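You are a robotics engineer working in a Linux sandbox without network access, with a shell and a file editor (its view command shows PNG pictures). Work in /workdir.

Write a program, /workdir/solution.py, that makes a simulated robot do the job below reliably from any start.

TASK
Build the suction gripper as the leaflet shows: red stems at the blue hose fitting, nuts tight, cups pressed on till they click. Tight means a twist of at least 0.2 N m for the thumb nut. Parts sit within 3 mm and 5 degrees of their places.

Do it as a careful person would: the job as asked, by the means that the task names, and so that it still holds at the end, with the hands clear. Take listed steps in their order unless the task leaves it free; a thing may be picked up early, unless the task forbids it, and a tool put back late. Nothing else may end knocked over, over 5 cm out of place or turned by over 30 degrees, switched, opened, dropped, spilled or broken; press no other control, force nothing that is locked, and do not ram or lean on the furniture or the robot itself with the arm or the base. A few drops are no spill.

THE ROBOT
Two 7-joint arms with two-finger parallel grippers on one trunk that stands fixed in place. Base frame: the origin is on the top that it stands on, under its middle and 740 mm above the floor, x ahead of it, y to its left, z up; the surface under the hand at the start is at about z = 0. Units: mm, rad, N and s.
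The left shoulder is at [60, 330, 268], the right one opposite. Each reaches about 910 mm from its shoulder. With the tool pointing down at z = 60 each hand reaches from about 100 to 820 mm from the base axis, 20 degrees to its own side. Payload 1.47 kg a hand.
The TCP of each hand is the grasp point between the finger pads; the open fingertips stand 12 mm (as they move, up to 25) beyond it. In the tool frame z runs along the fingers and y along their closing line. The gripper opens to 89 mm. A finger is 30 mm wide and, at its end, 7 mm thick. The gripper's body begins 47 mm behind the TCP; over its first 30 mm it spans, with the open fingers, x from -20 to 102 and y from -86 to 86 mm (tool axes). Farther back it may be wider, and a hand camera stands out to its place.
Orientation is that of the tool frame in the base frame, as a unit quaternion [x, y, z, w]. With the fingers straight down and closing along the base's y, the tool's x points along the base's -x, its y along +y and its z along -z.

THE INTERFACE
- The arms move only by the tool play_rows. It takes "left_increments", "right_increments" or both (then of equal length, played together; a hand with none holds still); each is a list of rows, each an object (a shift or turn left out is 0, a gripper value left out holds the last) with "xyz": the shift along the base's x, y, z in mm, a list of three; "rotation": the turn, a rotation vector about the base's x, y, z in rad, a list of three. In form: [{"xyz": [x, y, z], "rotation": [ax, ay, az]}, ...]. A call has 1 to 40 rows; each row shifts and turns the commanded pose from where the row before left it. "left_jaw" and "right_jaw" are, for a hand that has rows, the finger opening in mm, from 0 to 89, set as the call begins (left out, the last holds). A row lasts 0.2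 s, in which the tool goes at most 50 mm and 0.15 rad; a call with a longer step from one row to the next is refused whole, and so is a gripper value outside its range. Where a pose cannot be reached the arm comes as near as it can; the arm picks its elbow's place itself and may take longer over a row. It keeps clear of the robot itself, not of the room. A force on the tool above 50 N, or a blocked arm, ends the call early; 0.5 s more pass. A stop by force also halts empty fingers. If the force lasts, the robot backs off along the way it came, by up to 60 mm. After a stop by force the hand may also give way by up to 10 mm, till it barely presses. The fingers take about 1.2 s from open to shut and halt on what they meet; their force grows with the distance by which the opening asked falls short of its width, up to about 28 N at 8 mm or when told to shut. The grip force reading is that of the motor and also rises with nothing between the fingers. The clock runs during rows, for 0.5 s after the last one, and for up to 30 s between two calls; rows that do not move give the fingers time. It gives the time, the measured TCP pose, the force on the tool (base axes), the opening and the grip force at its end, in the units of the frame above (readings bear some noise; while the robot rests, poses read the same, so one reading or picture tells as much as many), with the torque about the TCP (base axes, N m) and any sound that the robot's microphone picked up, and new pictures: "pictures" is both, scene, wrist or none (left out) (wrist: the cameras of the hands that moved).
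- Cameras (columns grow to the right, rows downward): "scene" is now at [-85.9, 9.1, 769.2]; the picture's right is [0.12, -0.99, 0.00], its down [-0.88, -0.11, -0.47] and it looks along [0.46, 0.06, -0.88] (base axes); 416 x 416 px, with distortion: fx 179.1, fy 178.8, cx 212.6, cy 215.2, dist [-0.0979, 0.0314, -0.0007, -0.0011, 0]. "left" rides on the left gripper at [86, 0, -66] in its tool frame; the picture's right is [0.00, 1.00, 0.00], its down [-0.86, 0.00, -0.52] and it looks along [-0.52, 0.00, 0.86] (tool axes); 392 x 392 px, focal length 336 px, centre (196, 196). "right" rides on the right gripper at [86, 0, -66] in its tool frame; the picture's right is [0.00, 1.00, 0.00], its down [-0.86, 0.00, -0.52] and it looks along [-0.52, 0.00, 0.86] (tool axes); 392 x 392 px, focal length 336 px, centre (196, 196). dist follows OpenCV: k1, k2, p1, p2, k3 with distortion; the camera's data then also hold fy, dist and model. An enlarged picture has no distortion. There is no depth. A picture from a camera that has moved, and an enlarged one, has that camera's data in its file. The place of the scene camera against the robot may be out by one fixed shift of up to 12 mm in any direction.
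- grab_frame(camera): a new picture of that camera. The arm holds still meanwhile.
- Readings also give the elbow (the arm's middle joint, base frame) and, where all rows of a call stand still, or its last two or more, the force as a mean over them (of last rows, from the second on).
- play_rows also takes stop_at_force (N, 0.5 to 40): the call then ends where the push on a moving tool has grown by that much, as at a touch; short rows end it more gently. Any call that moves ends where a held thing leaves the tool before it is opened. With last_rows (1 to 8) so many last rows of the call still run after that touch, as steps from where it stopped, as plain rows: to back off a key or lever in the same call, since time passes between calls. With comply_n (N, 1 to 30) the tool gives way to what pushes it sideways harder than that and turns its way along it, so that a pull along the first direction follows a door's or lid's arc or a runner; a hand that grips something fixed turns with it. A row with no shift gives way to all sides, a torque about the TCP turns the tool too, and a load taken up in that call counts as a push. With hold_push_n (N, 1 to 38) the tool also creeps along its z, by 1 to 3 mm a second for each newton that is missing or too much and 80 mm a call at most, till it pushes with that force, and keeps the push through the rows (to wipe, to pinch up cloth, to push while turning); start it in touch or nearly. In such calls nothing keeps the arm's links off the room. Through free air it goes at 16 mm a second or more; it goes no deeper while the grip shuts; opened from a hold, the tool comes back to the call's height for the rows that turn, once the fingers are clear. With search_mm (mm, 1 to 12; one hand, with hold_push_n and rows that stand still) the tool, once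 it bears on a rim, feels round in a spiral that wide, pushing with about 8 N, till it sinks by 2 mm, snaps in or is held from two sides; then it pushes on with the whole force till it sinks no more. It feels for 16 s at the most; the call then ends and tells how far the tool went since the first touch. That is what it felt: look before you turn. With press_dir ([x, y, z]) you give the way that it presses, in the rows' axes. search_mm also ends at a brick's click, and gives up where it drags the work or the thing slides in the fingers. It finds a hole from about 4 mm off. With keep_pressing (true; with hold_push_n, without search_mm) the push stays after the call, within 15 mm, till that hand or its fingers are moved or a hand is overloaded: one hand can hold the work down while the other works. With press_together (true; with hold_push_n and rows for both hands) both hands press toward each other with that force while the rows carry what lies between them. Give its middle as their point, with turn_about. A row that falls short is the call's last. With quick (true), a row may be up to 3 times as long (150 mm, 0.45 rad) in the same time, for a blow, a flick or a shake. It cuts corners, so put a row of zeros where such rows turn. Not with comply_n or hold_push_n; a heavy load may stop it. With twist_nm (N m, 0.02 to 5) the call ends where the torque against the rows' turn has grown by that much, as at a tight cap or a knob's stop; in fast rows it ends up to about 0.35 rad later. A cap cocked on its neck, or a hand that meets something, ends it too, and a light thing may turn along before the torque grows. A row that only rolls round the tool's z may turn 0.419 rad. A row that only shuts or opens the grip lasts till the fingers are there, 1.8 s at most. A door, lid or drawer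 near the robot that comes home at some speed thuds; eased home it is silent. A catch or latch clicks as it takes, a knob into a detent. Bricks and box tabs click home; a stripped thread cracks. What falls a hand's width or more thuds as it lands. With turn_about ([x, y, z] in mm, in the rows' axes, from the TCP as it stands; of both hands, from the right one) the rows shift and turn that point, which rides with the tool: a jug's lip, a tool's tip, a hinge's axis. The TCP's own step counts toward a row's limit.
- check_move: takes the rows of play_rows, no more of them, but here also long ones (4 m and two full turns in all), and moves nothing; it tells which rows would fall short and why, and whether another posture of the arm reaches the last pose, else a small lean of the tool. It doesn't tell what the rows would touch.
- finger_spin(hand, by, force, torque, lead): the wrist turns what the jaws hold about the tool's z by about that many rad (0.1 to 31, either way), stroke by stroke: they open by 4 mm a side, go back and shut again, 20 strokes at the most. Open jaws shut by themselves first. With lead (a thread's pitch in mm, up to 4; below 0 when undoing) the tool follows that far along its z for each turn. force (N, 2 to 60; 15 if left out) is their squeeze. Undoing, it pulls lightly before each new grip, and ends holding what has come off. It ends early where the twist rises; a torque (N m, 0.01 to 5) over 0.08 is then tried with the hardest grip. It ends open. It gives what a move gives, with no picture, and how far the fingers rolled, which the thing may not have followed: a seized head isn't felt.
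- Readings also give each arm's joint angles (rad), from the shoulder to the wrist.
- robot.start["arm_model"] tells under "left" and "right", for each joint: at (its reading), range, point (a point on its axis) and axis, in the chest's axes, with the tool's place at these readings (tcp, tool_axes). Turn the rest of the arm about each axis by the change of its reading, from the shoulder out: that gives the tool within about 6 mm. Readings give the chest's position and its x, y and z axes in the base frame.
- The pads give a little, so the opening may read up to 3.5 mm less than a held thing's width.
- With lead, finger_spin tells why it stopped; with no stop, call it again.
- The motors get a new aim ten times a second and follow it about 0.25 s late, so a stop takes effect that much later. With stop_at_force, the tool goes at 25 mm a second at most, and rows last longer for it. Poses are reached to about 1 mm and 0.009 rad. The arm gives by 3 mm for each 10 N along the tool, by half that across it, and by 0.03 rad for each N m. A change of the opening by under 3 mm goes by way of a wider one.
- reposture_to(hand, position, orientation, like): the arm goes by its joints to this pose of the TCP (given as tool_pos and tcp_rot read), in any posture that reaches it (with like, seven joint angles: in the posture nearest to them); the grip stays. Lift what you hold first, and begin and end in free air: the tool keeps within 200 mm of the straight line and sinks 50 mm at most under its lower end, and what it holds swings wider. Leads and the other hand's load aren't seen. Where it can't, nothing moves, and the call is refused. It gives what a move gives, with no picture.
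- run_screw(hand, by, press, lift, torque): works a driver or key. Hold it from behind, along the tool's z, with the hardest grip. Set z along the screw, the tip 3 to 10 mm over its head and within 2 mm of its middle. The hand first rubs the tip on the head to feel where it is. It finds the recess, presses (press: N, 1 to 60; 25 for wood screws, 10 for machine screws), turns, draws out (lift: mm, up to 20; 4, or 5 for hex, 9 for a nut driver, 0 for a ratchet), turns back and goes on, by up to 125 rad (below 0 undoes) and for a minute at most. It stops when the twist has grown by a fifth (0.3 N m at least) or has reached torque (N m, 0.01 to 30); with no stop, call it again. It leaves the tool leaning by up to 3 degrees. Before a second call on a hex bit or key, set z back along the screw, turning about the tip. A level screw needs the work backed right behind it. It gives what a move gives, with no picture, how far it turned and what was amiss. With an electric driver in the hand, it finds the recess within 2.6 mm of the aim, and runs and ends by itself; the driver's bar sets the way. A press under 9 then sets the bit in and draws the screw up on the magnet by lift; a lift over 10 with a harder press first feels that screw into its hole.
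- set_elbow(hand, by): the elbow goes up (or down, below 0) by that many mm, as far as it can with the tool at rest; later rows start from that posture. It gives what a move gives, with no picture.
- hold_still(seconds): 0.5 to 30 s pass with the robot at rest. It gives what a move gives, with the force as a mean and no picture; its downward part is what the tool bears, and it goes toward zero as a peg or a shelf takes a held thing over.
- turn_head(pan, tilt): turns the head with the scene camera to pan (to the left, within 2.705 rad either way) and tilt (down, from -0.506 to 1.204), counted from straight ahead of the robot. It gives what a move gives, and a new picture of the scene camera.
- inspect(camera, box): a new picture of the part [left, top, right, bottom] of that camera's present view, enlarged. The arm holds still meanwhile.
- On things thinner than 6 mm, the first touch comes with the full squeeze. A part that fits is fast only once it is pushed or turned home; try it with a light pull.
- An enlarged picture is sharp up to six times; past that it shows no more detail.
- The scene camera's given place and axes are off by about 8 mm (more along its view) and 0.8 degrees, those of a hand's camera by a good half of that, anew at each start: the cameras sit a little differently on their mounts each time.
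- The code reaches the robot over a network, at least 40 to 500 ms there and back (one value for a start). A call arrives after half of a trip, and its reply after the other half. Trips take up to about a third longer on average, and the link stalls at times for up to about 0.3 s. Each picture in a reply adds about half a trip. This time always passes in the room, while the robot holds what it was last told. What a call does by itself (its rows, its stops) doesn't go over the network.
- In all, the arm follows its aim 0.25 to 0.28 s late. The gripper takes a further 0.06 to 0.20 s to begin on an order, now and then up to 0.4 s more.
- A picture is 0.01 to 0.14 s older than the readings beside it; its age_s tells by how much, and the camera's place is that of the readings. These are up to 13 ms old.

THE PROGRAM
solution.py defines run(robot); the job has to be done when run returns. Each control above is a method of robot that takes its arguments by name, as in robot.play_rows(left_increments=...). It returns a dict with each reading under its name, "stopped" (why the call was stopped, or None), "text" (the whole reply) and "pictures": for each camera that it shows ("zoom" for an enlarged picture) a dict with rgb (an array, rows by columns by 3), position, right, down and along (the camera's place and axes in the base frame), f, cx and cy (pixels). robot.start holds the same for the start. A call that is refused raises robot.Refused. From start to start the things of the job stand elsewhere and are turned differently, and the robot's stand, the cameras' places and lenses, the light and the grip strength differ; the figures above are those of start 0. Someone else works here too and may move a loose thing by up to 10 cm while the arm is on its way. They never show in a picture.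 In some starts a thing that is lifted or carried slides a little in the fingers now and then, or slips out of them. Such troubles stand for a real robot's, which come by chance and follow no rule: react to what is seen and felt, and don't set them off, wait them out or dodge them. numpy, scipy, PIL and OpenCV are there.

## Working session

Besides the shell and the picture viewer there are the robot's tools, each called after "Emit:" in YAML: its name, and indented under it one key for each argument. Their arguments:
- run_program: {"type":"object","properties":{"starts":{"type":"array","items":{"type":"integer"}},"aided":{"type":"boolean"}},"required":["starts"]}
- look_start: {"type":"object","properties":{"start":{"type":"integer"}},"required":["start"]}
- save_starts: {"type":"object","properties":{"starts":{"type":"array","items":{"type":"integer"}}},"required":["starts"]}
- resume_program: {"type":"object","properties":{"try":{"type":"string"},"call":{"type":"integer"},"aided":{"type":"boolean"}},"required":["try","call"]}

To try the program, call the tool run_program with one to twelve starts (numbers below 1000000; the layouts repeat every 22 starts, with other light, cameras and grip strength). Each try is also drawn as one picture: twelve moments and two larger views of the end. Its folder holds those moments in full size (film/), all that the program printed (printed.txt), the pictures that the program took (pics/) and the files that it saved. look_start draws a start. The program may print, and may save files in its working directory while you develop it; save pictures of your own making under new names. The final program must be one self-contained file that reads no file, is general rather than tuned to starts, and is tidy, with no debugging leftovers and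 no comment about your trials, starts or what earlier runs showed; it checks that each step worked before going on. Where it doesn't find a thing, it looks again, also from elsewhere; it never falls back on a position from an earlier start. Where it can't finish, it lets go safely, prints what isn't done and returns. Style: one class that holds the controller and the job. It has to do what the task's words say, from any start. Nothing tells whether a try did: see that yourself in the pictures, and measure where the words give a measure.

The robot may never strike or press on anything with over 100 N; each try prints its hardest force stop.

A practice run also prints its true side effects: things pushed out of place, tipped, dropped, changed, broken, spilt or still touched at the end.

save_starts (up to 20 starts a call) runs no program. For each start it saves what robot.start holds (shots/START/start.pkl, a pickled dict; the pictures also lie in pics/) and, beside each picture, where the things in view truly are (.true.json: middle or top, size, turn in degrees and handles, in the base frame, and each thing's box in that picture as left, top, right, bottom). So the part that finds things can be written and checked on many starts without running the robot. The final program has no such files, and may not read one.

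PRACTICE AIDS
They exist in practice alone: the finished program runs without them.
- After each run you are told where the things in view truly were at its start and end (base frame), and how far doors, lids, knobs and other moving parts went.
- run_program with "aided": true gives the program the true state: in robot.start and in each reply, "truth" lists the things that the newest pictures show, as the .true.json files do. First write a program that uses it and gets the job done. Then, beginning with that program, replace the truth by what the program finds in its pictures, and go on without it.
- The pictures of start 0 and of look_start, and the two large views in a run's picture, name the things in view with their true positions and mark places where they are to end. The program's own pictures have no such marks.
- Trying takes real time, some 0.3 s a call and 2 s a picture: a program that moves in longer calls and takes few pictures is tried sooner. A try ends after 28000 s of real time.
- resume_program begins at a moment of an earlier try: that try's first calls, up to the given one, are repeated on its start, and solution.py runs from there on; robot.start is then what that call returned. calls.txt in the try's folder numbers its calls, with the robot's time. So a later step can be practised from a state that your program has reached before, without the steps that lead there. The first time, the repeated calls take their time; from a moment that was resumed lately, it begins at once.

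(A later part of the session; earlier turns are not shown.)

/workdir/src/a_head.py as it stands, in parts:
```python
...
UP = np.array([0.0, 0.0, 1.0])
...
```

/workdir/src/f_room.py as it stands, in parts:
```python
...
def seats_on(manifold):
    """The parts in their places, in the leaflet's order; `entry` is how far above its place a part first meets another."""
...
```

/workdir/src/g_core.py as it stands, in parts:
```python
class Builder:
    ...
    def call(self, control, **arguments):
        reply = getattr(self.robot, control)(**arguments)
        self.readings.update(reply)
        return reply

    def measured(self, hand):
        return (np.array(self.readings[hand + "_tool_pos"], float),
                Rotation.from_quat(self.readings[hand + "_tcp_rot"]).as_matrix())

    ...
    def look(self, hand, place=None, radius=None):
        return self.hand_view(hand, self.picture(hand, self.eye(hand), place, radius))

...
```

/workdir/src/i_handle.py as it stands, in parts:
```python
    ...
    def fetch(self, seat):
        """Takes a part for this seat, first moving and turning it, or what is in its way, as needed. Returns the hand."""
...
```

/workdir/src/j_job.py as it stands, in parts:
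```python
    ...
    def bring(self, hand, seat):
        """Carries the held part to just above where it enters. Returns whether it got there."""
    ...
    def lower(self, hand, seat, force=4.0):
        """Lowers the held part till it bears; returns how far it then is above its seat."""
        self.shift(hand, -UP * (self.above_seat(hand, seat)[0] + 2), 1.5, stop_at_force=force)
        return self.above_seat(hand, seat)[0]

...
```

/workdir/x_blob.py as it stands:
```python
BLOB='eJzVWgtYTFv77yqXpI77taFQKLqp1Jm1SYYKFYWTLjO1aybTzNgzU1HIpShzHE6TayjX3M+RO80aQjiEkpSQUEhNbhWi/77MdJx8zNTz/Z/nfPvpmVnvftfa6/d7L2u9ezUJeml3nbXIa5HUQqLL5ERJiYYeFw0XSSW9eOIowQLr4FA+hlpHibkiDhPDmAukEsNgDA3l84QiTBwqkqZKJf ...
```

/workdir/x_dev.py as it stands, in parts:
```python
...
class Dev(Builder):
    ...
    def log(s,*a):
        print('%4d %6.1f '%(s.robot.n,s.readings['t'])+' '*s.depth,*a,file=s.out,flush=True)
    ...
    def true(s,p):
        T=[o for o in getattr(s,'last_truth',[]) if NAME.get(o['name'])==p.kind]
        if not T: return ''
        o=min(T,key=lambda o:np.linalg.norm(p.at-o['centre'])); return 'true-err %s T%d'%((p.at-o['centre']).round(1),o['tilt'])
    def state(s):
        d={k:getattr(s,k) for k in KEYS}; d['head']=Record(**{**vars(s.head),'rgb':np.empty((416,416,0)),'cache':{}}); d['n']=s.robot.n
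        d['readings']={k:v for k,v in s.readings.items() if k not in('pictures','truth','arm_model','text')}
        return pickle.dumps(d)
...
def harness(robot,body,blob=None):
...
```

```bash
cd /workdir && cat x_dev.py x_a.py x_b.py mk.py build.py pv.py lib.py ed.py; cat src/c_manifold.py src/c_manifold0.py
```

```text
# ---- development harness
import pickle, base64, zlib, time, traceback
NAME={'dust filter':'filter','long stem':'red stem','short stem':'grey stem','clamp bar':'bar','thumb nut':'nut','suction cup':'cup'}
np.set_printoptions(precision=2,suppress=True,linewidth=200)
def show(p): return 'None' if p is None else '%s %s T%.0f s%.2f'%(p.kind,p.at.round(1),np.degrees(tilt_of(p)),p.score)
class Counting:
    def __init__(s,r): s.r=r; s.n=0; s.start=r.start; s.Refused=r.Refused
    def __getattr__(s,k):
        def f(**a):
            s.n+=1
            r=getattr(s.r,k)(**a)
            if k=='check_move' and 'fall short' in r['text']: s.log('  check:',r['text'][r['text'].find('('):][:150])
            return r
        return f
KEYS='aim mount pairs held scene_shift manifold leaflet board loose fitted cluttered failed_grips lost_at'.split()
class Dev(Builder):
    def __init__(s,robot):
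        super().__init__(Counting(robot)); s.views=[]; s.truth={}; s.states={}; s.depth=0; s.out=open('log.txt','w'); s.t0=time.time(); s.robot.log=s.log
    def log(s,*a):
        print('%4d %6.1f '%(s.robot.n,s.readings['t'])+' '*s.depth,*a,file=s.out,flush=True)
    def call(s,control,**a):
        r=super().call(control,**a)
        for o in r.get('truth') or []:
            if o['name'] in NAME: s.last_truth=r['truth']
        if control not in('grab_frame','inspect'):
            h='left' if 'left_increments' in a or a.get('hand')=='left' else 'right'
            opt={k:v for k,v in a.items() if 'increments' not in k}
            if r.get('stopped') or 'hold_push_n' in a or control=='finger_spin' or 'twist_nm' in a or 'sound' in r['text'].lower():
                extra=[l.split('; the commanded')[0] for l in r['text'].splitlines() if not l.startswith(('t:','left_','right_','chest','head','left joints','right joints'))]
                s.log('  >',control,opt,'|',' '.join(extra)[:420],'| F',r[h+'_wrist_force'],'M',r[h+'_moment'],'w',r[h+'_grip_width'],'z',r[h+'_tool_pos'][2])
        return r
    def keep(s,v):
        d={k:x for k,x in vars(v).items() if k not in('rgb','cache')}
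        d.update(jpg=cv2.imencode('.png',v.rgb.astype(np.uint8))[1].tobytes(),n=s.robot.n,truth=s.readings.get('truth'),held=pickle.loads(pickle.dumps(s.held)),why=s.why[-1] if s.why else '')
        s.views.append(d); return v
    why=[]
    def look(s,*a,**k): return s.keep(super().look(*a,**k))
    def look_from_head(s,*a,**k): return s.keep(super().look_from_head(*a,**k))
    def true(s,p):
        T=[o for o in getattr(s,'last_truth',[]) if NAME.get(o['name'])==p.kind]
        if not T: return ''
        o=min(T,key=lambda o:np.linalg.norm(p.at-o['centre'])); return 'true-err %s T%d'%((p.at-o['centre']).round(1),o['tilt'])
    def state(s):
        d={k:getattr(s,k) for k in KEYS}; d['head']=Record(**{**vars(s.head),'rgb':np.empty((416,416,0)),'cache':{}}); d['n']=s.robot.n
        d['readings']={k:v for k,v in s.readings.items() if k not in('pictures','truth','arm_model','text')}
        return pickle.dumps(d)
    def restore(s,blob):
        d=pickle.loads(zlib.decompress(base64.b64decode(blob))); s.robot.n=d.pop('n'); r=d.pop('readings'); vars(s).update(d); s.readings={**r,**s.readings}
        s.fixed=fixed_points(s.manifold,s.leaflet)
def traced(name,before=None,after=None,state=False):
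    base=getattr(Builder,name)
    def f(s,*a,**k):
        if state: s.states[(name,s.robot.n)]=s.state()
        if before: s.log(name,before(s,*a,**k))
        s.depth+=1; s.why.append(name)
        try: r=base(s,*a,**k)
        finally: s.depth-=1; s.why.pop()
        if after: s.log(name,'->',after(s,r,*a,**k))
        return r
    setattr(Dev,name,f)
traced('calibrate',None,lambda s,r,h:(h,s.manifold))
traced('survey',None,lambda s,r:'leaflet %s board %s\n'%(s.leaflet,s.board and (s.board.at,round(np.degrees(heading(s.board.axes[:,0]))),round(s.board.score,2)))+'\n'.join('        '+show(p) for p in s.loose))
traced('install',lambda s,n,seat:'%d %s real %.0f'%(n,show(seat),time.time()-s.t0),None,True)
traced('search',lambda s,k,near:(k,near),lambda s,r,k,near:[show(p) for p in s.loose if p.kind==k])
traced('examine',None,lambda s,r,p,h,yaw=None:'%s %s %s %s'%(r,h,show(p),s.true(p)))
traced('take',None,lambda s,r,p,g:'%s %s pose %s jaw %.0f cost %.1f w %.1f'%(r,g.hand,g.pose,g.jaw,g.cost,s.width(g.hand)))
traced('check_held',None,lambda s,r,h:'%s'%r if not r else 'at %s axis %s s%.2f %s'%(s.held[h].at,s.held[h].axes[:,2].round(3),s.held[h].score,s.true(carried(s.held[h],*s.measured(h)))))
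traced('set_down',lambda s,h:h,lambda s,r,h:show(s.loose[-1])+' pitch %.2f'%s.pose(h)[4])
traced('bring',None,lambda s,r,h,seat:'%s %s'%(r,s.held[h] and (carried(s.held[h],*s.measured(h)).at-seat.at)))
traced('put_in',None,lambda s,r,h,seat:'%s %s'%(r,s.held[h] and (carried(s.held[h],*s.measured(h)).at-seat.at)),True)
traced('is_seated',None,lambda s,r,h,seat:'%s %s'%(r,s.true(seat)))
_travel=Builder.travel
def travel(s,h,goal,*a,**k):
    r=_travel(s,h,goal,*a,**k)
    if not r: s.log('travel failed',h,goal,'strain %.2f'%strain(h,goal))
    return r
Dev.travel=travel
def harness(robot,body,blob=None):
    b=Dev(robot)
    try:
        if blob: b.restore(blob)
        body(b)
    except Exception:
        b.log(traceback.format_exc()); print(traceback.format_exc()[-500:])
    print('fitted',len(b.fitted),'real',round(time.time()-b.t0))
    pickle.dump(dict(views=b.views,states=b.states,m=b.manifold,leaflet=b.leaflet),open('dev.pkl','wb'))
def run(robot):
    def body(b):
        b.find_bench()
        for hand in sorted(SHOULDER, key=lambda hand: np.linalg.norm(b.pose(hand)[:2] - b.manifold[:2])): b.calibrate(hand)
        b.survey()
        for n,seat in list(enumerate(seats_on(b.manifold)))[:5]: b.install(n,seat)
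    harness(robot,body)
def run(robot):
    def body(b):
        seats=seats_on(b.manifold)
        for n in b.fitted: b.fitted[n]=seats[n]
        for n,seat in list(enumerate(seats))[len(b.fitted):10]: b.install(n,seat)
        b.states[('end',b.robot.n)]=b.state()
    harness(robot,body,BLOB)
# usage: mk.py run call body.py  -> solution.py that resumes from a saved state
import sys,glob,pickle,zlib,base64,subprocess
exec(open('lib.py').read())
D=pickle.load(open(glob.glob('runs/%s*/dev.pkl'%sys.argv[1])[0],'rb'))
if len(sys.argv)<3: print(list(D['states'])); sys.exit()
st=[v for k,v in D['states'].items() if k[1]==int(sys.argv[2])][0]
open('x_blob.py','w').write('BLOB=%r\n'%base64.b64encode(zlib.compress(st)).decode())
subprocess.run([sys.executable,'build.py','x_dev.py','x_blob.py',sys.argv[3]])
import sys,glob
parts=sys.argv[1:]
src=''.join(open(f).read() for f in sorted(glob.glob('src/[a-y]_*.py')))
for p in parts: src+=open(p).read()
open('solution.py','w').write(src)
compile(src,'solution.py','exec')
print(len(src.splitlines()),'lines')
from lib import *
D,V=load(sys.argv[1]); sel=sys.argv[2].split(',')
def ok(v): return any((s.isdigit() and v.n==int(s)) or s==v.why or ('-' in s and int(s.split('-')[0])<=v.n<=int(s.split('-')[1])) for s in sel)
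vs=[v for v in V if ok(v)][:16]
cols=int(sys.argv[3]) if len(sys.argv)>3 else 4
grid([label(draw(v,heldof(v)),'%d %s'%(v.n,v.why)) for v in vs],cols=cols,size=int(sys.argv[4]) if len(sys.argv)>4 else 392)
print([(v.n,v.why) for v in vs])
import glob,pickle,json,time,sys
from PIL import Image
exec(compile(''.join(open(f).read() for f in sorted(glob.glob('src/[a-y]_*.py'))),'solution.py','exec'))
np.set_printoptions(precision=2,suppress=True,linewidth=200)
def toview(l):
    v=Record(**l); v.rgb=l['rgb'].astype(np.float32); v.cache={}; return v
def grid(ims,out='v/a.png',cols=4,size=392):
    rows=(len(ims)+cols-1)//cols
    im=Image.new('RGB',(cols*size,rows*size))
    for i,a in enumerate(ims): im.paste(Image.fromarray(np.clip(a,0,255).astype(np.uint8)).resize((size,size),Image.LANCZOS),((i%cols)*size,(i//cols)*size))
    im.save(out)
def draw(view,parts,scale=1):
    im=cv2.resize(np.clip(view.rgb,0,255).astype(np.uint8),None,fx=scale,fy=scale,interpolation=cv2.INTER_CUBIC)
    for p in parts:
        for u,v in (project(view,edges_of(p,view,1.0)[0])+.5)*scale-.5: cv2.circle(im,(int(round(u)),int(round(v))),0 if scale<2 else 1,(0,255,0),-1)
        u,v=project(view,p.at)*scale; cv2.putText(im,'%s %.2f'%(p.kind[:3],p.score),(int(u)+10,int(v)-12),0,.4*max(1,scale*.6),(255,0,255))
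    return im
def show(p): return '%s %s tilt %.1f az %.0f sc %.2f'%(p.kind,p.at.round(1),np.degrees(np.arccos(np.clip(p.axes[2,2],-1,1))),np.degrees(heading(p.axes[:,0 if p.kind=='bar' else 2])),p.score)
def load(run):
    D=pickle.load(open(glob.glob('runs/%s*/dev.pkl'%run)[0],'rb')); V=[]
    for d in D['views']:
        v=Record(**d); v.rgb=cv2.imdecode(np.frombuffer(d['jpg'],np.uint8),1).astype(np.float32); v.cache={}; V.append(v)
    return D,V
def label(im,t):
    im=np.ascontiguousarray(np.clip(im,0,255).astype(np.uint8)); cv2.putText(im,t,(4,14),0,.45,(255,255,0),1); return im
def heldof(v):
    return [carried(p,*v.tool) for p in v.held.values() if p] if hasattr(v,'tool') else []
def edit(path):
    global s,P
    P='/workdir/'+path; s=open(P).read()
def done(): open(P,'w').write(s)
def rep(a,b):
    global s
    assert s.count(a)==1,(s.count(a),a)
    s=s.replace(a,b); done()
def between(a,b,new):
    global s
    i=s.index(a); j=s.index(b,i) if b else len(s)
    s=s[:i]+new+s[j:]; done()


# ---------------------------------------------------------------------------- seeing the manifold
def port_places(manifold):
    return np.array([on_floor_plan(manifold, i * PORT_X, j * ROW_Y, PLATE_Z) for i, j in CORNERS])


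def find_ports(view, manifold):
    """The manifold's pose from the pattern of its four ports, searched round a rough pose."""
    step = 0.7
    grey, places, _ = top_view(view, log_grey(view), manifold, 105, 84, PLATE_Z, step)
    r = np.hypot(*np.mgrid[-16:17, -16:17]) * step
    inside, outside = (r < PORT_RIM).astype(np.float32), ((r > PORT_RIM + 0.8) & (r < 11)).astype(np.float32)
    around = cv2.filter2D(grey, -1, outside / outside.sum())
    spread = np.sqrt(np.maximum(cv2.filter2D(grey * grey, -1, outside / outside.sum()) - around ** 2, 0))
    hole = np.clip(around - cv2.filter2D(grey, -1, inside / inside.sum()) - 2 * spread, 0, 0.3)
    hole = cv2.GaussianBlur(hole, (0, 0), 1.5)
    best = (0.0, None)
    for yaw in np.arange(-0.2, 0.2, 0.015):
        shifts = np.array([on_floor_plan((0, 0, yaw), i * PORT_X, j * ROW_Y, 0)[1::-1] for i, j in CORNERS]) / step
        score = np.prod([ndimage.shift(hole, -np.round(s), order=0) for s in shifts], 0) ** 0.25
        k = np.unravel_index(np.argmax(score), score.shape)
        if score[k] > best[0]:
            best = (score[k], np.array([*places[k][:2], manifold[2] + yaw]))
    return best[1] if best[0] > 0.02 else None


def rim_centre(view, place):
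    """The middle of a port's rim, from a place that is right to about a millimetre."""
    ring = np.array([level(a) for a in np.linspace(0, 2 * np.pi, 60, endpoint=False)])
    radii = np.arange(10.0, 5.0, -0.1)
    for _ in range(3):
        pixels = project(view, place + ring[:, None] * radii[None, :, None])
        if not in_picture(view, pixels).all():
            return None
        grey = ndimage.gaussian_filter(sample(log_grey(view), pixels), (0.7, 1.0), mode=("wrap", "nearest"))
        change = np.abs(grey - np.median(grey[:, :12], 1, keepdims=True))
        points = []
        for d, line in zip(ring, change):
            first = np.argmax(line > 0.1)
            if 8 < first < len(radii) - 9:
                half = 0.5 * min(line[first:first + 8].max(), 0.6)
                k = max(np.argmax(line > half), 1)
                points.append(place + d * (radii[k] + 0.1 * (line[k] - half) / (line[k] - line[k - 1] + 1e-9)))
        if len(points) < 25:
            return None
        points = np.array(points)[:, :2]
        fit = least_squares(lambda c: np.linalg.norm(points - c, axis=1) - PORT_RIM, place[:2],
                            loss="cauchy", f_scale=0.15)
        place = np.array([*fit.x, PLATE_Z])
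    return place if np.median(np.abs(fit.fun)) < 0.3 else None


def solve_mount(sightings, manifold):
    """The camera's place and axes on the hand, and the manifold's pose, from (tool place, tool axes, port, ray)."""
    def misses(x):
        ports = port_places(x[6:])
        out = []
        for at, axes, port, ray in sightings:
            eye, d = at + axes @ (CAMERA_AT + x[:3]), axes @ CAMERA_AXES @ turn(x[3:6]) @ ray
            out.extend((eye + d * (PLATE_Z - eye[2]) / d[2] - ports[port])[:2])
        return np.concatenate([out, x[:3] * 0.01, x[3:6] * 5])

    fit = least_squares(misses, np.r_[np.zeros(6), manifold], x_scale=[1, 1, 1, .01, .01, .01, 1, 1, .01],
                        loss="soft_l1", f_scale=0.2)
    x = fit.x
    return (CAMERA_AT + x[:3], CAMERA_AXES @ turn(x[3:6])), x[6:], np.sqrt(np.mean(fit.fun[:-6] ** 2))


def box_mean(flat, step, half_x, half_y, x=0.0, y=0.0):
    """For each sample of a top view, the mean over a box that lies at (x, y) from it."""
    blurred = cv2.blur(flat, (2 * int(half_x / step) + 1, 2 * int(half_y / step) + 1))
    return np.roll(blurred, (-round(y / step), -round(x / step)), (0, 1))


def scan(view, images, middle, half, z, step, yaws, rate):
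    """Tries a flat thing at every place round `middle` and every yaw; returns (rating, pose), the best first.

    `rate` turns the images' top views, their x along the thing, into a rating for each place.
    """
    found = []
    for yaw in yaws:
        flat, places, seen = top_view(view, np.dstack(images), (*middle[:2], yaw), half + 140, half + 140, z, step)
        rating = rate(*cv2.split(flat))
        rating = rating * seen * (np.hypot(places[..., 0] - middle[0], places[..., 1] - middle[1]) < half)
        for _ in range(3):
            row, column = np.unravel_index(np.argmax(rating), rating.shape)
            found.append((float(rating[row, column]), np.array([*places[row, column, :2], yaw])))
            rating[max(row - 8, 0):row + 9, max(column - 8, 0):column + 9] = 0
    return sorted(found, key=lambda item: -item[0])


def find_manifold(view, middle, half):
    """Rough pose of the manifold: an evenly dark plate on the lighter bench, with a blue fitting at one end."""
    def rate(dark, blue):
        spread = np.sqrt(np.maximum(box_mean(dark * dark, 4, 80, 40) - box_mean(dark, 4, 80, 40) ** 2, 0))
        sides = [box_mean(dark, 4, *box) for box in ((100, 5, 0, 60), (100, 5, 0, -60), (5, 44, 118), (5, 44, -118))]
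        plate = np.clip(sides - box_mean(dark, 4, 106, 46), 0, 0.7).mean(0) - spread
        fitting = box_mean(blue, 4, 12, 8, 128) - box_mean(blue, 4, 30, 8, 75)
        return np.maximum(plate, 0) * np.maximum(fitting, 0) ** 0.5

    blue = np.clip(np.log((view.rgb[..., 2] + 8) / (view.rgb[..., 0] + 8)) - 0.3, 0, 0.5)
    rating, pose = scan(view, (log_grey(view), blue), middle, half, PLATE_Z - 5, 4.0, np.arange(-np.pi, np.pi, 0.06), rate)[0]
    return pose if rating > 0.03 else None


def find_leaflet(view, manifold, rough=None):
    """Pose of the leaflet's front foot (its x points away from the manifold): a pale slanted sheet beside it."""
    t = np.linspace(0.05, 0.95, 12)
    across, rise = np.r_[2 * t - 1, 2 * t - 1, -np.ones(12), np.ones(12)], np.r_[0 * t, 0 * t + 1, t, t]
    out_across, out_rise = np.repeat([0, 0, -1, 1], 12), np.repeat([-1, 1, 0, 0], 12)
    pale = (2 * np.log(view.rgb[..., :2].mean(2) + 8) - np.log(view.rgb[..., 2] + 8)).astype(np.float32)

    def rate(poses):
        pose = poses.T[:, :, None]
        inner, outer = [sample(pale, project(view, on_floor_plan(
            pose, (rise + s * out_rise / 282) * LEAFLET_DEPTH, across * LEAFLET_HALF + s * out_across,
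            (rise + s * out_rise / 282) * LEAFLET_Z))) for s in ((-7, 9) if rough is None else (-2.5, 2.5))]
        return np.clip(inner - outer, -0.1, 0.35) @ np.repeat([2, 0.5, 1, 1], 12) / 54

    if rough is None:
        poses = np.array([[*on_floor_plan(manifold, x, side * y, 0)[:2], manifold[2] + side * np.pi / 2 + a]
                          for side in (1, -1) for x in range(-200, 201, 10) for y in range(120, 360, 8)
                          for a in np.arange(-0.36, 0.37, 0.06)])
    else:
        poses = rough + np.mgrid[-36:37:2, -36:37:2, -0.1:0.1:0.01].reshape(3, -1).T
    ratings = np.concatenate([rate(chunk) for chunk in np.array_split(poses, 8)])
    return poses[np.argmax(ratings)] if ratings.max() > 0.08 else rough
```

```bash
cd /workdir && cat > x_b.py <<'EOF'
def run(robot):
    def body(b):
        seats=seats_on(b.manifold)
        for n in b.fitted: b.fitted[n]=seats[n]
        seat=seats[10]
        hand=b.fetch(seat); b.bring(hand,seat)
        b.states[('nut',b.robot.n)]=b.state()
        b.log('lower',b.lower(hand,seat,3))
        b.look(hand,seat.at+UP*10,40); b.log(b.true(seat))
        for k in range(8):
            r=b.call('finger_spin',hand=hand,by=12.5,lead=1.0,torque=0.3)
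            b.log(r['text'][:1500], [k for k in r if k not in('pictures',)])
            b.aim[hand]=b.measured(hand)
            b.look(hand,seat.at+UP*10,40); b.log(b.true(seat)); b.log([o for o in b.readings.get('truth',[]) if o['name']=='thumb nut'][:4])
            if 'twist' in r['text'] and k>3: break
        b.states[('end',b.robot.n)]=b.state()
    harness(robot,body,BLOB)
EOF
python mk.py 011 532 x_b.py; tail -3 runs/011_start0/calls.txt; ls runs/011_start0; cat runs/011_start0/printed.txt | tail
```

```text
1754 lines
530 848.6 s play_rows
531 850.0 s play_rows
532 850.1 s grab_frame
calls.txt
dev.pkl
film
film.png
log.txt
pics
printed.txt
solution.py
fitted 10 real 460
```

Emit:
resume_program:
  try: "011_start0"
  call: 532
  aided: true

```text
start 0: the program ran to its end; ended at 920 s after 39 calls; force stops 0; side effects: none; picture: runs/012_start0/film.png
truly, at the start (base frame, mm): long stem middle [293.0, -268.0, 34.0], turned -106.0 degrees; long stem middle [338.0, -53.0, 34.0], turned 18.0 degrees; short stem middle [453.0, -208.0, 25.0], turned -21.0 degrees; short stem middle [476.0, -324.0, 25.0], turned 97.0 degrees; clamp bar middle [435.0, 354.0, 5.0], turned -100.0 degrees; clamp bar middle [407.0, -180.0, 5.0], turned -90.0 degrees; thumb nut middle [270.0, -47.0, 9.0], turned -45.0 degrees; thumb nut middle [291.0, -165.0, 9.0], turned -174.0 degrees; thumb nut middle [203.0, -161.0, 9.0], turned -67.0 degrees; suction cup middle [456.0, 315.0, 13.0], turned -63.0 degrees; thumb nut middle [215.0, -360.0, 9.0], turned -101.0 degrees; suction cup middle [398.0, 303.0, 13.0], turned -29.0 degrees; leaflet middle [602.0, 30.0, 133.0], turned -84.0 degrees; steel parts dish middle [637.0, 540.0, 21.0], turned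 -90.0 degrees; parts board middle [292.0, 375.0, 9.0], turned -90.0 degrees
truly, at the end (base frame, mm): 
fitted 10 real 127
```

```bash
cd /workdir && cat runs/012_start0/log.txt | cut -c1-900; python pv.py 012 533-600 4 392
```

```text
 538  857.7  examine -> True left nut [270.3 -46.    9. ] T0 s0.92 true-err [0.3 1.  0. ] T0
 547  871.7   check_held -> at [-5.6   0.04 22.84] axis [ 0.   -0.01 -1.  ] s0.86 true-err [-0.3  1.1 -0.3] T1
 547  871.7  take -> True left pose [270.31 -50.97  31.16   1.57   0.  ] jaw 41 cost 2.6 w 25.2
 550  876.6   check_held -> at [-5.57  0.06 22.92] axis [ 0.   -0.01 -1.  ] s0.85 true-err [-1.2  0.3 -0.4] T1
 553  880.2  bring -> True [ 0.36 -0.18 14.  ]
 554  881.9    > play_rows {'stop_at_force': 3} | stopped in row 5 (left hand): the force on the tool changed by as much as was asked | F [-0.4, 1.0, 0.3] M [0.01, 0.03, -0.02] w 25.2 z 114.2
 554  881.9  lower 10.297460910714776
 555  881.9  true-err [ -1.2   1.3 -11. ] T1
 556  903.8    > finger_spin {'hand': 'left', 'by': 12.5, 'lead': 1.0, 'torque': 0.3} | fingers rolled: 3.84 strokes: 2 stopped: the grip shut on nothing | F [-0.3, -0.3, -0.2] M [0.02, -0.04, 0.0] w 0.0 z 114.0
 556  903.8  t: 903.8
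left_tool_pos: [273.2, 183.4, 114.0]
left_tcp_rot: [0.818, -0.576, -0.001, -0.003]
left_wrist_force: [-0.3, -0.3, -0.2]
left_mean force: [-0.13, 0.17, 0.09]
left_moment: [0.02, -0.04, 0.0]
left_grip_width: 0.0
left_grip_force: 22.7
left_joint angles: [-1.532, 1.044, 2.094, 2.84, -0.93, 1.218, 0.105]
left_elbow: [117.1, 567.5, 438.6]
right_tool_pos: [309.5, -500.3, 316.4]
right_tcp_rot: [0.998, -0.069, 0.0, 0.0]
right_wrist_force: [0.0, 0.3, -0.5]
right_mean force: [0.14, 0.01, -0.04]
right_moment: [0.01, -0.03, -0.02]
right_grip_width: 34.4
right_grip_force: 0.1
right_joint angles: [-0.072, -0.668, -0.377, 2.323, -0.232, 1.454, -0.209]
right_elbow: [-84.9, -339.8, 526.2]
chest position: [0.2, 0.1, 267.9]
chest axes: [[1.0, 0.0, 0.0], [0.0, 1.0, 0.0], [0.0, 0.0, 1.0]]
head pan, tilt: [0.122, 1.084]
fingers rolled: 3.84
strokes: 2
stopped: the grip shut on nothing ['stopped', 'text', 't', 'left_tool_pos', 'left_tcp_rot', 'left_wrist_force', 'left_mean force', 'left_moment', 'left_grip_width', 'left_grip_force', 'left_joint angles', 'left_elbow', 'right_tool_pos', 'right_tcp_rot', 'right_wrist_force', 'right_mean force', 'right_moment', 'right_grip_width', 'right_grip_force', 'right_joint angles', 'right_elbow', 'chest position', 'chest axes', 'head pan, tilt', 'fingers rolled', 'strokes', 'truth']
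 557  903.8  true-err [ -1.2   1.3 -11. ] T1
 557  903.8  []
 558  906.1    > finger_spin {'hand': 'left', 'by': 12.5, 'lead': 1.0, 'torque': 0.3} | fingers rolled: 0.0 strokes: 0 stopped: the jaws are shut, and hold nothing | F [0.0, -0.3, -0.3] M [0.01, -0.02, 0.02] w 0.0 z 114.0
 558  906.1  t: 906.1
left_tool_pos: [273.2, 183.4, 114.0]
left_tcp_rot: [0.818, -0.576, -0.001, -0.003]
left_wrist_force: [0.0, -0.3, -0.3]
left_mean force: [0.18, -0.09, 0.12]
left_moment: [0.01, -0.02, 0.02]
left_grip_width: 0.0
left_grip_force: 22.9
left_joint angles: [-1.532, 1.044, 2.094, 2.84, -0.93, 1.218, 0.105]
left_elbow: [117.1, 567.5, 438.6]
right_tool_pos: [309.5, -500.3, 316.4]
right_tcp_rot: [0.998, -0.069, 0.0, 0.0]
right_wrist_force: [-0.5, -0.1, -0.6]
right_mean force: [0.01, -0.09, -0.02]
right_moment: [0.02, -0.02, -0.02]
right_grip_width: 34.4
right_grip_force: 0.1
right_joint angles: [-0.072, -0.668, -0.377, 2.323, -0.232, 1.454, -0.209]
right_elbow: [-84.9, -339.8, 526.2]
chest position: [0.2, 0.1, 267.9]
chest axes: [[1.0, 0.0, 0.0], [0.0, 1.0, 0.0], [0.0, 0.0, 1.0]]
head pan, tilt: [0.122, 1.084]
fingers rolled: 0.0
strokes: 0
stopped: the jaws are shut, and hold nothing ['stopped', 'text', 't', 'left_tool_pos', 'left_tcp_rot', 'left_wrist_force', 'left_mean force', 'left_moment', 'left_grip_width', 'left_grip_force', 'left_joint angles', 'left_elbow', 'right_tool_pos', 'right_tcp_rot', 'right_wrist_force', 'right_mean force', 'right_moment', 'right_grip_width', 'right_grip_force', 'right_joint angles', 'right_elbow', 'chest position', 'chest axes', 'head pan, tilt', 'fingers rolled', 'strokes', 'truth']
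 559  906.1  true-err [ -1.2   1.3 -11. ] T1
 559  906.1  []
 560  908.5    > finger_spin {'hand': 'left', 'by': 12.5, 'lead': 1.0, 'torque': 0.3} | fingers rolled: 0.0 strokes: 0 stopped: the jaws are shut, and hold nothing | F [0.5, 0.5, -0.4] M [0.04, 0.02, 0.01] w 0.0 z 114.0
 560  908.5  t: 908.5
left_tool_pos: [273.2, 183.4, 114.0]
left_tcp_rot: [0.818, -0.576, -0.001, -0.003]
left_wrist_force: [0.5, 0.5, -0.4]
left_mean force: [0.07, 0.06, -0.06]
left_moment: [0.04, 0.02, 0.01]
left_grip_width: 0.0
left_grip_force: 22.8
left_joint angles: [-1.532, 1.044, 2.094, 2.84, -0.93, 1.218, 0.105]
left_elbow: [117.1, 567.5, 438.6]
right_tool_pos: [309.5, -500.3, 316.4]
right_tcp_rot: [0.998, -0.069, 0.0, 0.0]
right_wrist_force: [0.5, 0.0, -0.4]
right_mean force: [0.14, -0.04, 0.21]
right_moment: [-0.01, 0.01, -0.01]
right_grip_width: 34.4
right_grip_force: 0.1
right_joint angles: [-0.072, -0.668, -0.377, 2.323, -0.232, 1.454, -0.209]
right_elbow: [-84.9, -339.8, 526.2]
chest position: [0.2, 0.1, 267.9]
chest axes: [[1.0, 0.0, 0.0], [0.0, 1.0, 0.0], [0.0, 0.0, 1.0]]
head pan, tilt: [0.122, 1.084]
fingers rolled: 0.0
strokes: 0
stopped: the jaws are shut, and hold nothing ['stopped', 'text', 't', 'left_tool_pos', 'left_tcp_rot', 'left_wrist_force', 'left_mean force', 'left_moment', 'left_grip_width', 'left_grip_force', 'left_joint angles', 'left_elbow', 'right_tool_pos', 'right_tcp_rot', 'right_wrist_force', 'right_mean force', 'right_moment', 'right_grip_width', 'right_grip_force', 'right_joint angles', 'right_elbow', 'chest position', 'chest axes', 'head pan, tilt', 'fingers rolled', 'strokes', 'truth']
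 561  908.5  true-err [ -1.2   1.3 -11. ] T1
 561  908.5  []
 562  910.8    > finger_spin {'hand': 'left', 'by': 12.5, 'lead': 1.0, 'torque': 0.3} | fingers rolled: 0.0 strokes: 0 stopped: the jaws are shut, and hold nothing | F [0.0, 0.6, -0.9] M [-0.03, 0.0, -0.01] w 0.0 z 114.0
 562  910.8  t: 910.8
left_tool_pos: [273.2, 183.4, 114.0]
left_tcp_rot: [0.818, -0.576, -0.001, -0.003]
left_wrist_force: [0.0, 0.6, -0.9]
left_mean force: [-0.13, -0.08, -0.03]
left_moment: [-0.03, 0.0, -0.01]
left_grip_width: 0.0
left_grip_force: 22.4
left_joint angles: [-1.532, 1.044, 2.094, 2.84, -0.93, 1.218, 0.105]
left_elbow: [117.1, 567.5, 438.6]
right_tool_pos: [309.5, -500.2, 316.4]
right_tcp_rot: [0.998, -0.069, 0.0, 0.0]
right_wrist_force: [0.9, -0.4, -0.1]
right_mean force: [-0.01, 0.11, -0.16]
right_moment: [0.0, -0.01, -0.01]
right_grip_width: 34.4
right_grip_force: 0.0
right_joint angles: [-0.072, -0.668, -0.377, 2.323, -0.232, 1.454, -0.209]
right_elbow: [-84.9, -339.8, 526.2]
chest position: [0.2, 0.1, 267.9]
chest axes: [[1.0, 0.0, 0.0], [0.0, 1.0, 0.0], [0.0, 0.0, 1.0]]
head pan, tilt: [0.122, 1.084]
fingers rolled: 0.0
strokes: 0
stopped: the jaws are shut, and hold nothing ['stopped', 'text', 't', 'left_tool_pos', 'left_tcp_rot', 'left_wrist_force', 'left_mean force', 'left_moment', 'left_grip_width', 'left_grip_force', 'left_joint angles', 'left_elbow', 'right_tool_pos', 'right_tcp_rot', 'right_wrist_force', 'right_mean force', 'right_moment', 'right_grip_width', 'right_grip_force', 'right_joint angles', 'right_elbow', 'chest position', 'chest axes', 'head pan, tilt', 'fingers rolled', 'strokes', 'truth']
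 563  910.8  true-err [ -1.2   1.3 -11. ] T1
 563  910.8  []
 564  913.2    > finger_spin {'hand': 'left', 'by': 12.5, 'lead': 1.0, 'torque': 0.3} | fingers rolled: 0.0 strokes: 0 stopped: the jaws are shut, and hold nothing | F [0.3, -0.4, -0.3] M [0.0, -0.03, -0.01] w 0.0 z 114.0
 564  913.2  t: 913.2
left_tool_pos: [273.2, 183.4, 114.0]
left_tcp_rot: [0.818, -0.576, -0.001, -0.003]
left_wrist_force: [0.3, -0.4, -0.3]
left_mean force: [0.16, 0.1, -0.1]
left_moment: [0.0, -0.03, -0.01]
left_grip_width: 0.0
left_grip_force: 22.8
left_joint angles: [-1.532, 1.044, 2.094, 2.84, -0.93, 1.218, 0.105]
left_elbow: [117.1, 567.5, 438.6]
right_tool_pos: [309.5, -500.3, 316.4]
right_tcp_rot: [0.998, -0.069, 0.0, 0.0]
right_wrist_force: [0.1, 0.1, 0.6]
right_mean force: [0.19, -0.04, -0.03]
right_moment: [-0.02, 0.04, 0.0]
right_grip_width: 34.4
right_grip_force: 0.1
right_joint angles: [-0.072, -0.668, -0.377, 2.323, -0.232, 1.454, -0.209]
right_elbow: [-84.9, -339.8, 526.2]
chest position: [0.2, 0.1, 267.9]
chest axes: [[1.0, 0.0, 0.0], [0.0, 1.0, 0.0], [0.0, 0.0, 1.0]]
head pan, tilt: [0.122, 1.084]
fingers rolled: 0.0
strokes: 0
stopped: the jaws are shut, and hold nothing ['stopped', 'text', 't', 'left_tool_pos', 'left_tcp_rot', 'left_wrist_force', 'left_mean force', 'left_moment', 'left_grip_width', 'left_grip_force', 'left_joint angles', 'left_elbow', 'right_tool_pos', 'right_tcp_rot', 'right_wrist_force', 'right_mean force', 'right_moment', 'right_grip_width', 'right_grip_force', 'right_joint angles', 'right_elbow', 'chest position', 'chest axes', 'head pan, tilt', 'fingers rolled', 'strokes', 'truth']
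 565  913.2  true-err [ -1.2   1.3 -11. ] T1
 565  913.2  []
 566  915.5    > finger_spin {'hand': 'left', 'by': 12.5, 'lead': 1.0, 'torque': 0.3} | fingers rolled: 0.0 strokes: 0 stopped: the jaws are shut, and hold nothing | F [-0.1, -0.7, 0.0] M [-0.01, 0.0, -0.02] w 0.0 z 114.0
 566  915.5  t: 915.5
left_tool_pos: [273.2, 183.4, 114.0]
left_tcp_rot: [0.818, -0.576, -0.001, -0.003]
left_wrist_force: [-0.1, -0.7, 0.0]
left_mean force: [0.08, -0.02, -0.02]
left_moment: [-0.01, 0.0, -0.02]
left_grip_width: 0.0
left_grip_force: 22.2
left_joint angles: [-1.532, 1.044, 2.094, 2.84, -0.93, 1.218, 0.105]
left_elbow: [117.1, 567.5, 438.6]
right_tool_pos: [309.5, -500.3, 316.4]
right_tcp_rot: [0.998, -0.069, 0.0, 0.0]
right_wrist_force: [0.0, -0.8, -0.3]
right_mean force: [0.12, -0.07, -0.17]
right_moment: [-0.01, 0.02, -0.01]
right_grip_width: 34.4
right_grip_force: 0.1
right_joint angles: [-0.072, -0.668, -0.377, 2.323, -0.232, 1.454, -0.209]
right_elbow: [-84.9, -339.8, 526.2]
chest position: [0.2, 0.1, 267.9]
chest axes: [[1.0, 0.0, 0.0], [0.0, 1.0, 0.0], [0.0, 0.0, 1.0]]
head pan, tilt: [0.122, 1.084]
fingers rolled: 0.0
strokes: 0
stopped: the jaws are shut, and hold nothing ['stopped', 'text', 't', 'left_tool_pos', 'left_tcp_rot', 'left_wrist_force', 'left_mean force', 'left_moment', 'left_grip_width', 'left_grip_force', 'left_joint angles', 'left_elbow', 'right_tool_pos', 'right_tcp_rot', 'right_wrist_force', 'right_mean force', 'right_moment', 'right_grip_width', 'right_grip_force', 'right_joint angles', 'right_elbow', 'chest position', 'chest axes', 'head pan, tilt', 'fingers rolled', 'strokes', 'truth']
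 567  915.5  true-err [ -1.2   1.3 -11. ] T1
 567  915.5  []
 568  917.9    > finger_spin {'hand': 'left', 'by': 12.5, 'lead': 1.0, 'torque': 0.3} | fingers rolled: 0.0 strokes: 0 stopped: the jaws are shut, and hold nothing | F [0.3, 0.7, -0.6] M [0.0, 0.03, 0.01] w 0.0 z 114.0
 568  917.9  t: 917.9
left_tool_pos: [273.2, 183.4, 114.0]
left_tcp_rot: [0.818, -0.576, -0.001, -0.003]
left_wrist_force: [0.3, 0.7, -0.6]
left_mean force: [0.0, 0.05, -0.04]
left_moment: [0.0, 0.03, 0.01]
left_grip_width: 0.0
left_grip_force: 22.5
left_joint angles: [-1.532, 1.044, 2.094, 2.84, -0.93, 1.218, 0.105]
left_elbow: [117.1, 567.5, 438.6]
right_tool_pos: [309.5, -500.2, 316.4]
right_tcp_rot: [0.998, -0.069, 0.0, 0.0]
right_wrist_force: [-0.4, -0.6, 0.2]
right_mean force: [0.06, -0.28, -0.15]
right_moment: [0.02, -0.02, -0.02]
right_grip_width: 34.4
right_grip_force: 0.1
right_joint angles: [-0.072, -0.668, -0.377, 2.323, -0.232, 1.454, -0.209]
right_elbow: [-84.9, -339.8, 526.2]
chest position: [0.2, 0.1, 267.9]
chest axes: [[1.0, 0.0, 0.0], [0.0, 1.0, 0.0], [0.0, 0.0, 1.0]]
head pan, tilt: [0.122, 1.084]
fingers rolled: 0.0
strokes: 0
stopped: the jaws are shut, and hold nothing ['stopped', 'text', 't', 'left_tool_pos', 'left_tcp_rot', 'left_wrist_force', 'left_mean force', 'left_moment', 'left_grip_width', 'left_grip_force', 'left_joint angles', 'left_elbow', 'right_tool_pos', 'right_tcp_rot', 'right_wrist_force', 'right_mean force', 'right_moment', 'right_grip_width', 'right_grip_force', 'right_joint angles', 'right_elbow', 'chest position', 'chest axes', 'head pan, tilt', 'fingers rolled', 'strokes', 'truth']
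 569  917.9  true-err [ -1.2   1.3 -11. ] T1
 569  917.9  []
 570  920.2    > finger_spin {'hand': 'left', 'by': 12.5, 'lead': 1.0, 'torque': 0.3} | fingers rolled: 0.0 strokes: 0 stopped: the jaws are shut, and hold nothing | F [0.0, 0.6, -0.1] M [0.02, 0.02, -0.02] w 0.0 z 114.0
 570  920.2  t: 920.2
left_tool_pos: [273.2, 183.4, 114.0]
left_tcp_rot: [0.818, -0.576, -0.001, -0.003]
left_wrist_force: [0.0, 0.6, -0.1]
left_mean force: [-0.16, 0.01, 0.02]
left_moment: [0.02, 0.02, -0.02]
left_grip_width: 0.0
left_grip_force: 22.7
left_joint angles: [-1.532, 1.044, 2.094, 2.84, -0.93, 1.218, 0.105]
left_elbow: [117.1, 567.5, 438.6]
right_tool_pos: [309.5, -500.3, 316.4]
right_tcp_rot: [0.998, -0.069, 0.0, 0.0]
right_wrist_force: [0.4, -0.1, 1.0]
right_mean force: [0.07, -0.13, -0.06]
right_moment: [-0.02, 0.01, -0.01]
right_grip_width: 34.4
right_grip_force: 0.1
right_joint angles: [-0.072, -0.668, -0.377, 2.323, -0.232, 1.454, -0.209]
right_elbow: [-84.9, -339.8, 526.2]
chest position: [0.2, 0.1, 267.9]
chest axes: [[1.0, 0.0, 0.0], [0.0, 1.0, 0.0], [0.0, 0.0, 1.0]]
head pan, tilt: [0.122, 1.084]
fingers rolled: 0.0
strokes: 0
stopped: the jaws are shut, and hold nothing ['stopped', 'text', 't', 'left_tool_pos', 'left_tcp_rot', 'left_wrist_force', 'left_mean force', 'left_moment', 'left_grip_width', 'left_grip_force', 'left_joint angles', 'left_elbow', 'right_tool_pos', 'right_tcp_rot', 'right_wrist_force', 'right_mean force', 'right_moment', 'right_grip_width', 'right_grip_force', 'right_joint angles', 'right_elbow', 'chest position', 'chest axes', 'head pan, tilt', 'fingers rolled', 'strokes', 'truth']
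 571  920.2  true-err [ -1.2   1.3 -11. ] T1
 571  920.2  []
[(535, 'examine'), (538, 'examine'), (541, 'take'), (547, 'check_held'), (550, 'check_held'), (555, ''), (557, ''), (559, ''), (561, ''), (563, ''), (565, ''), (567, ''), (569, ''), (571, '')]
```

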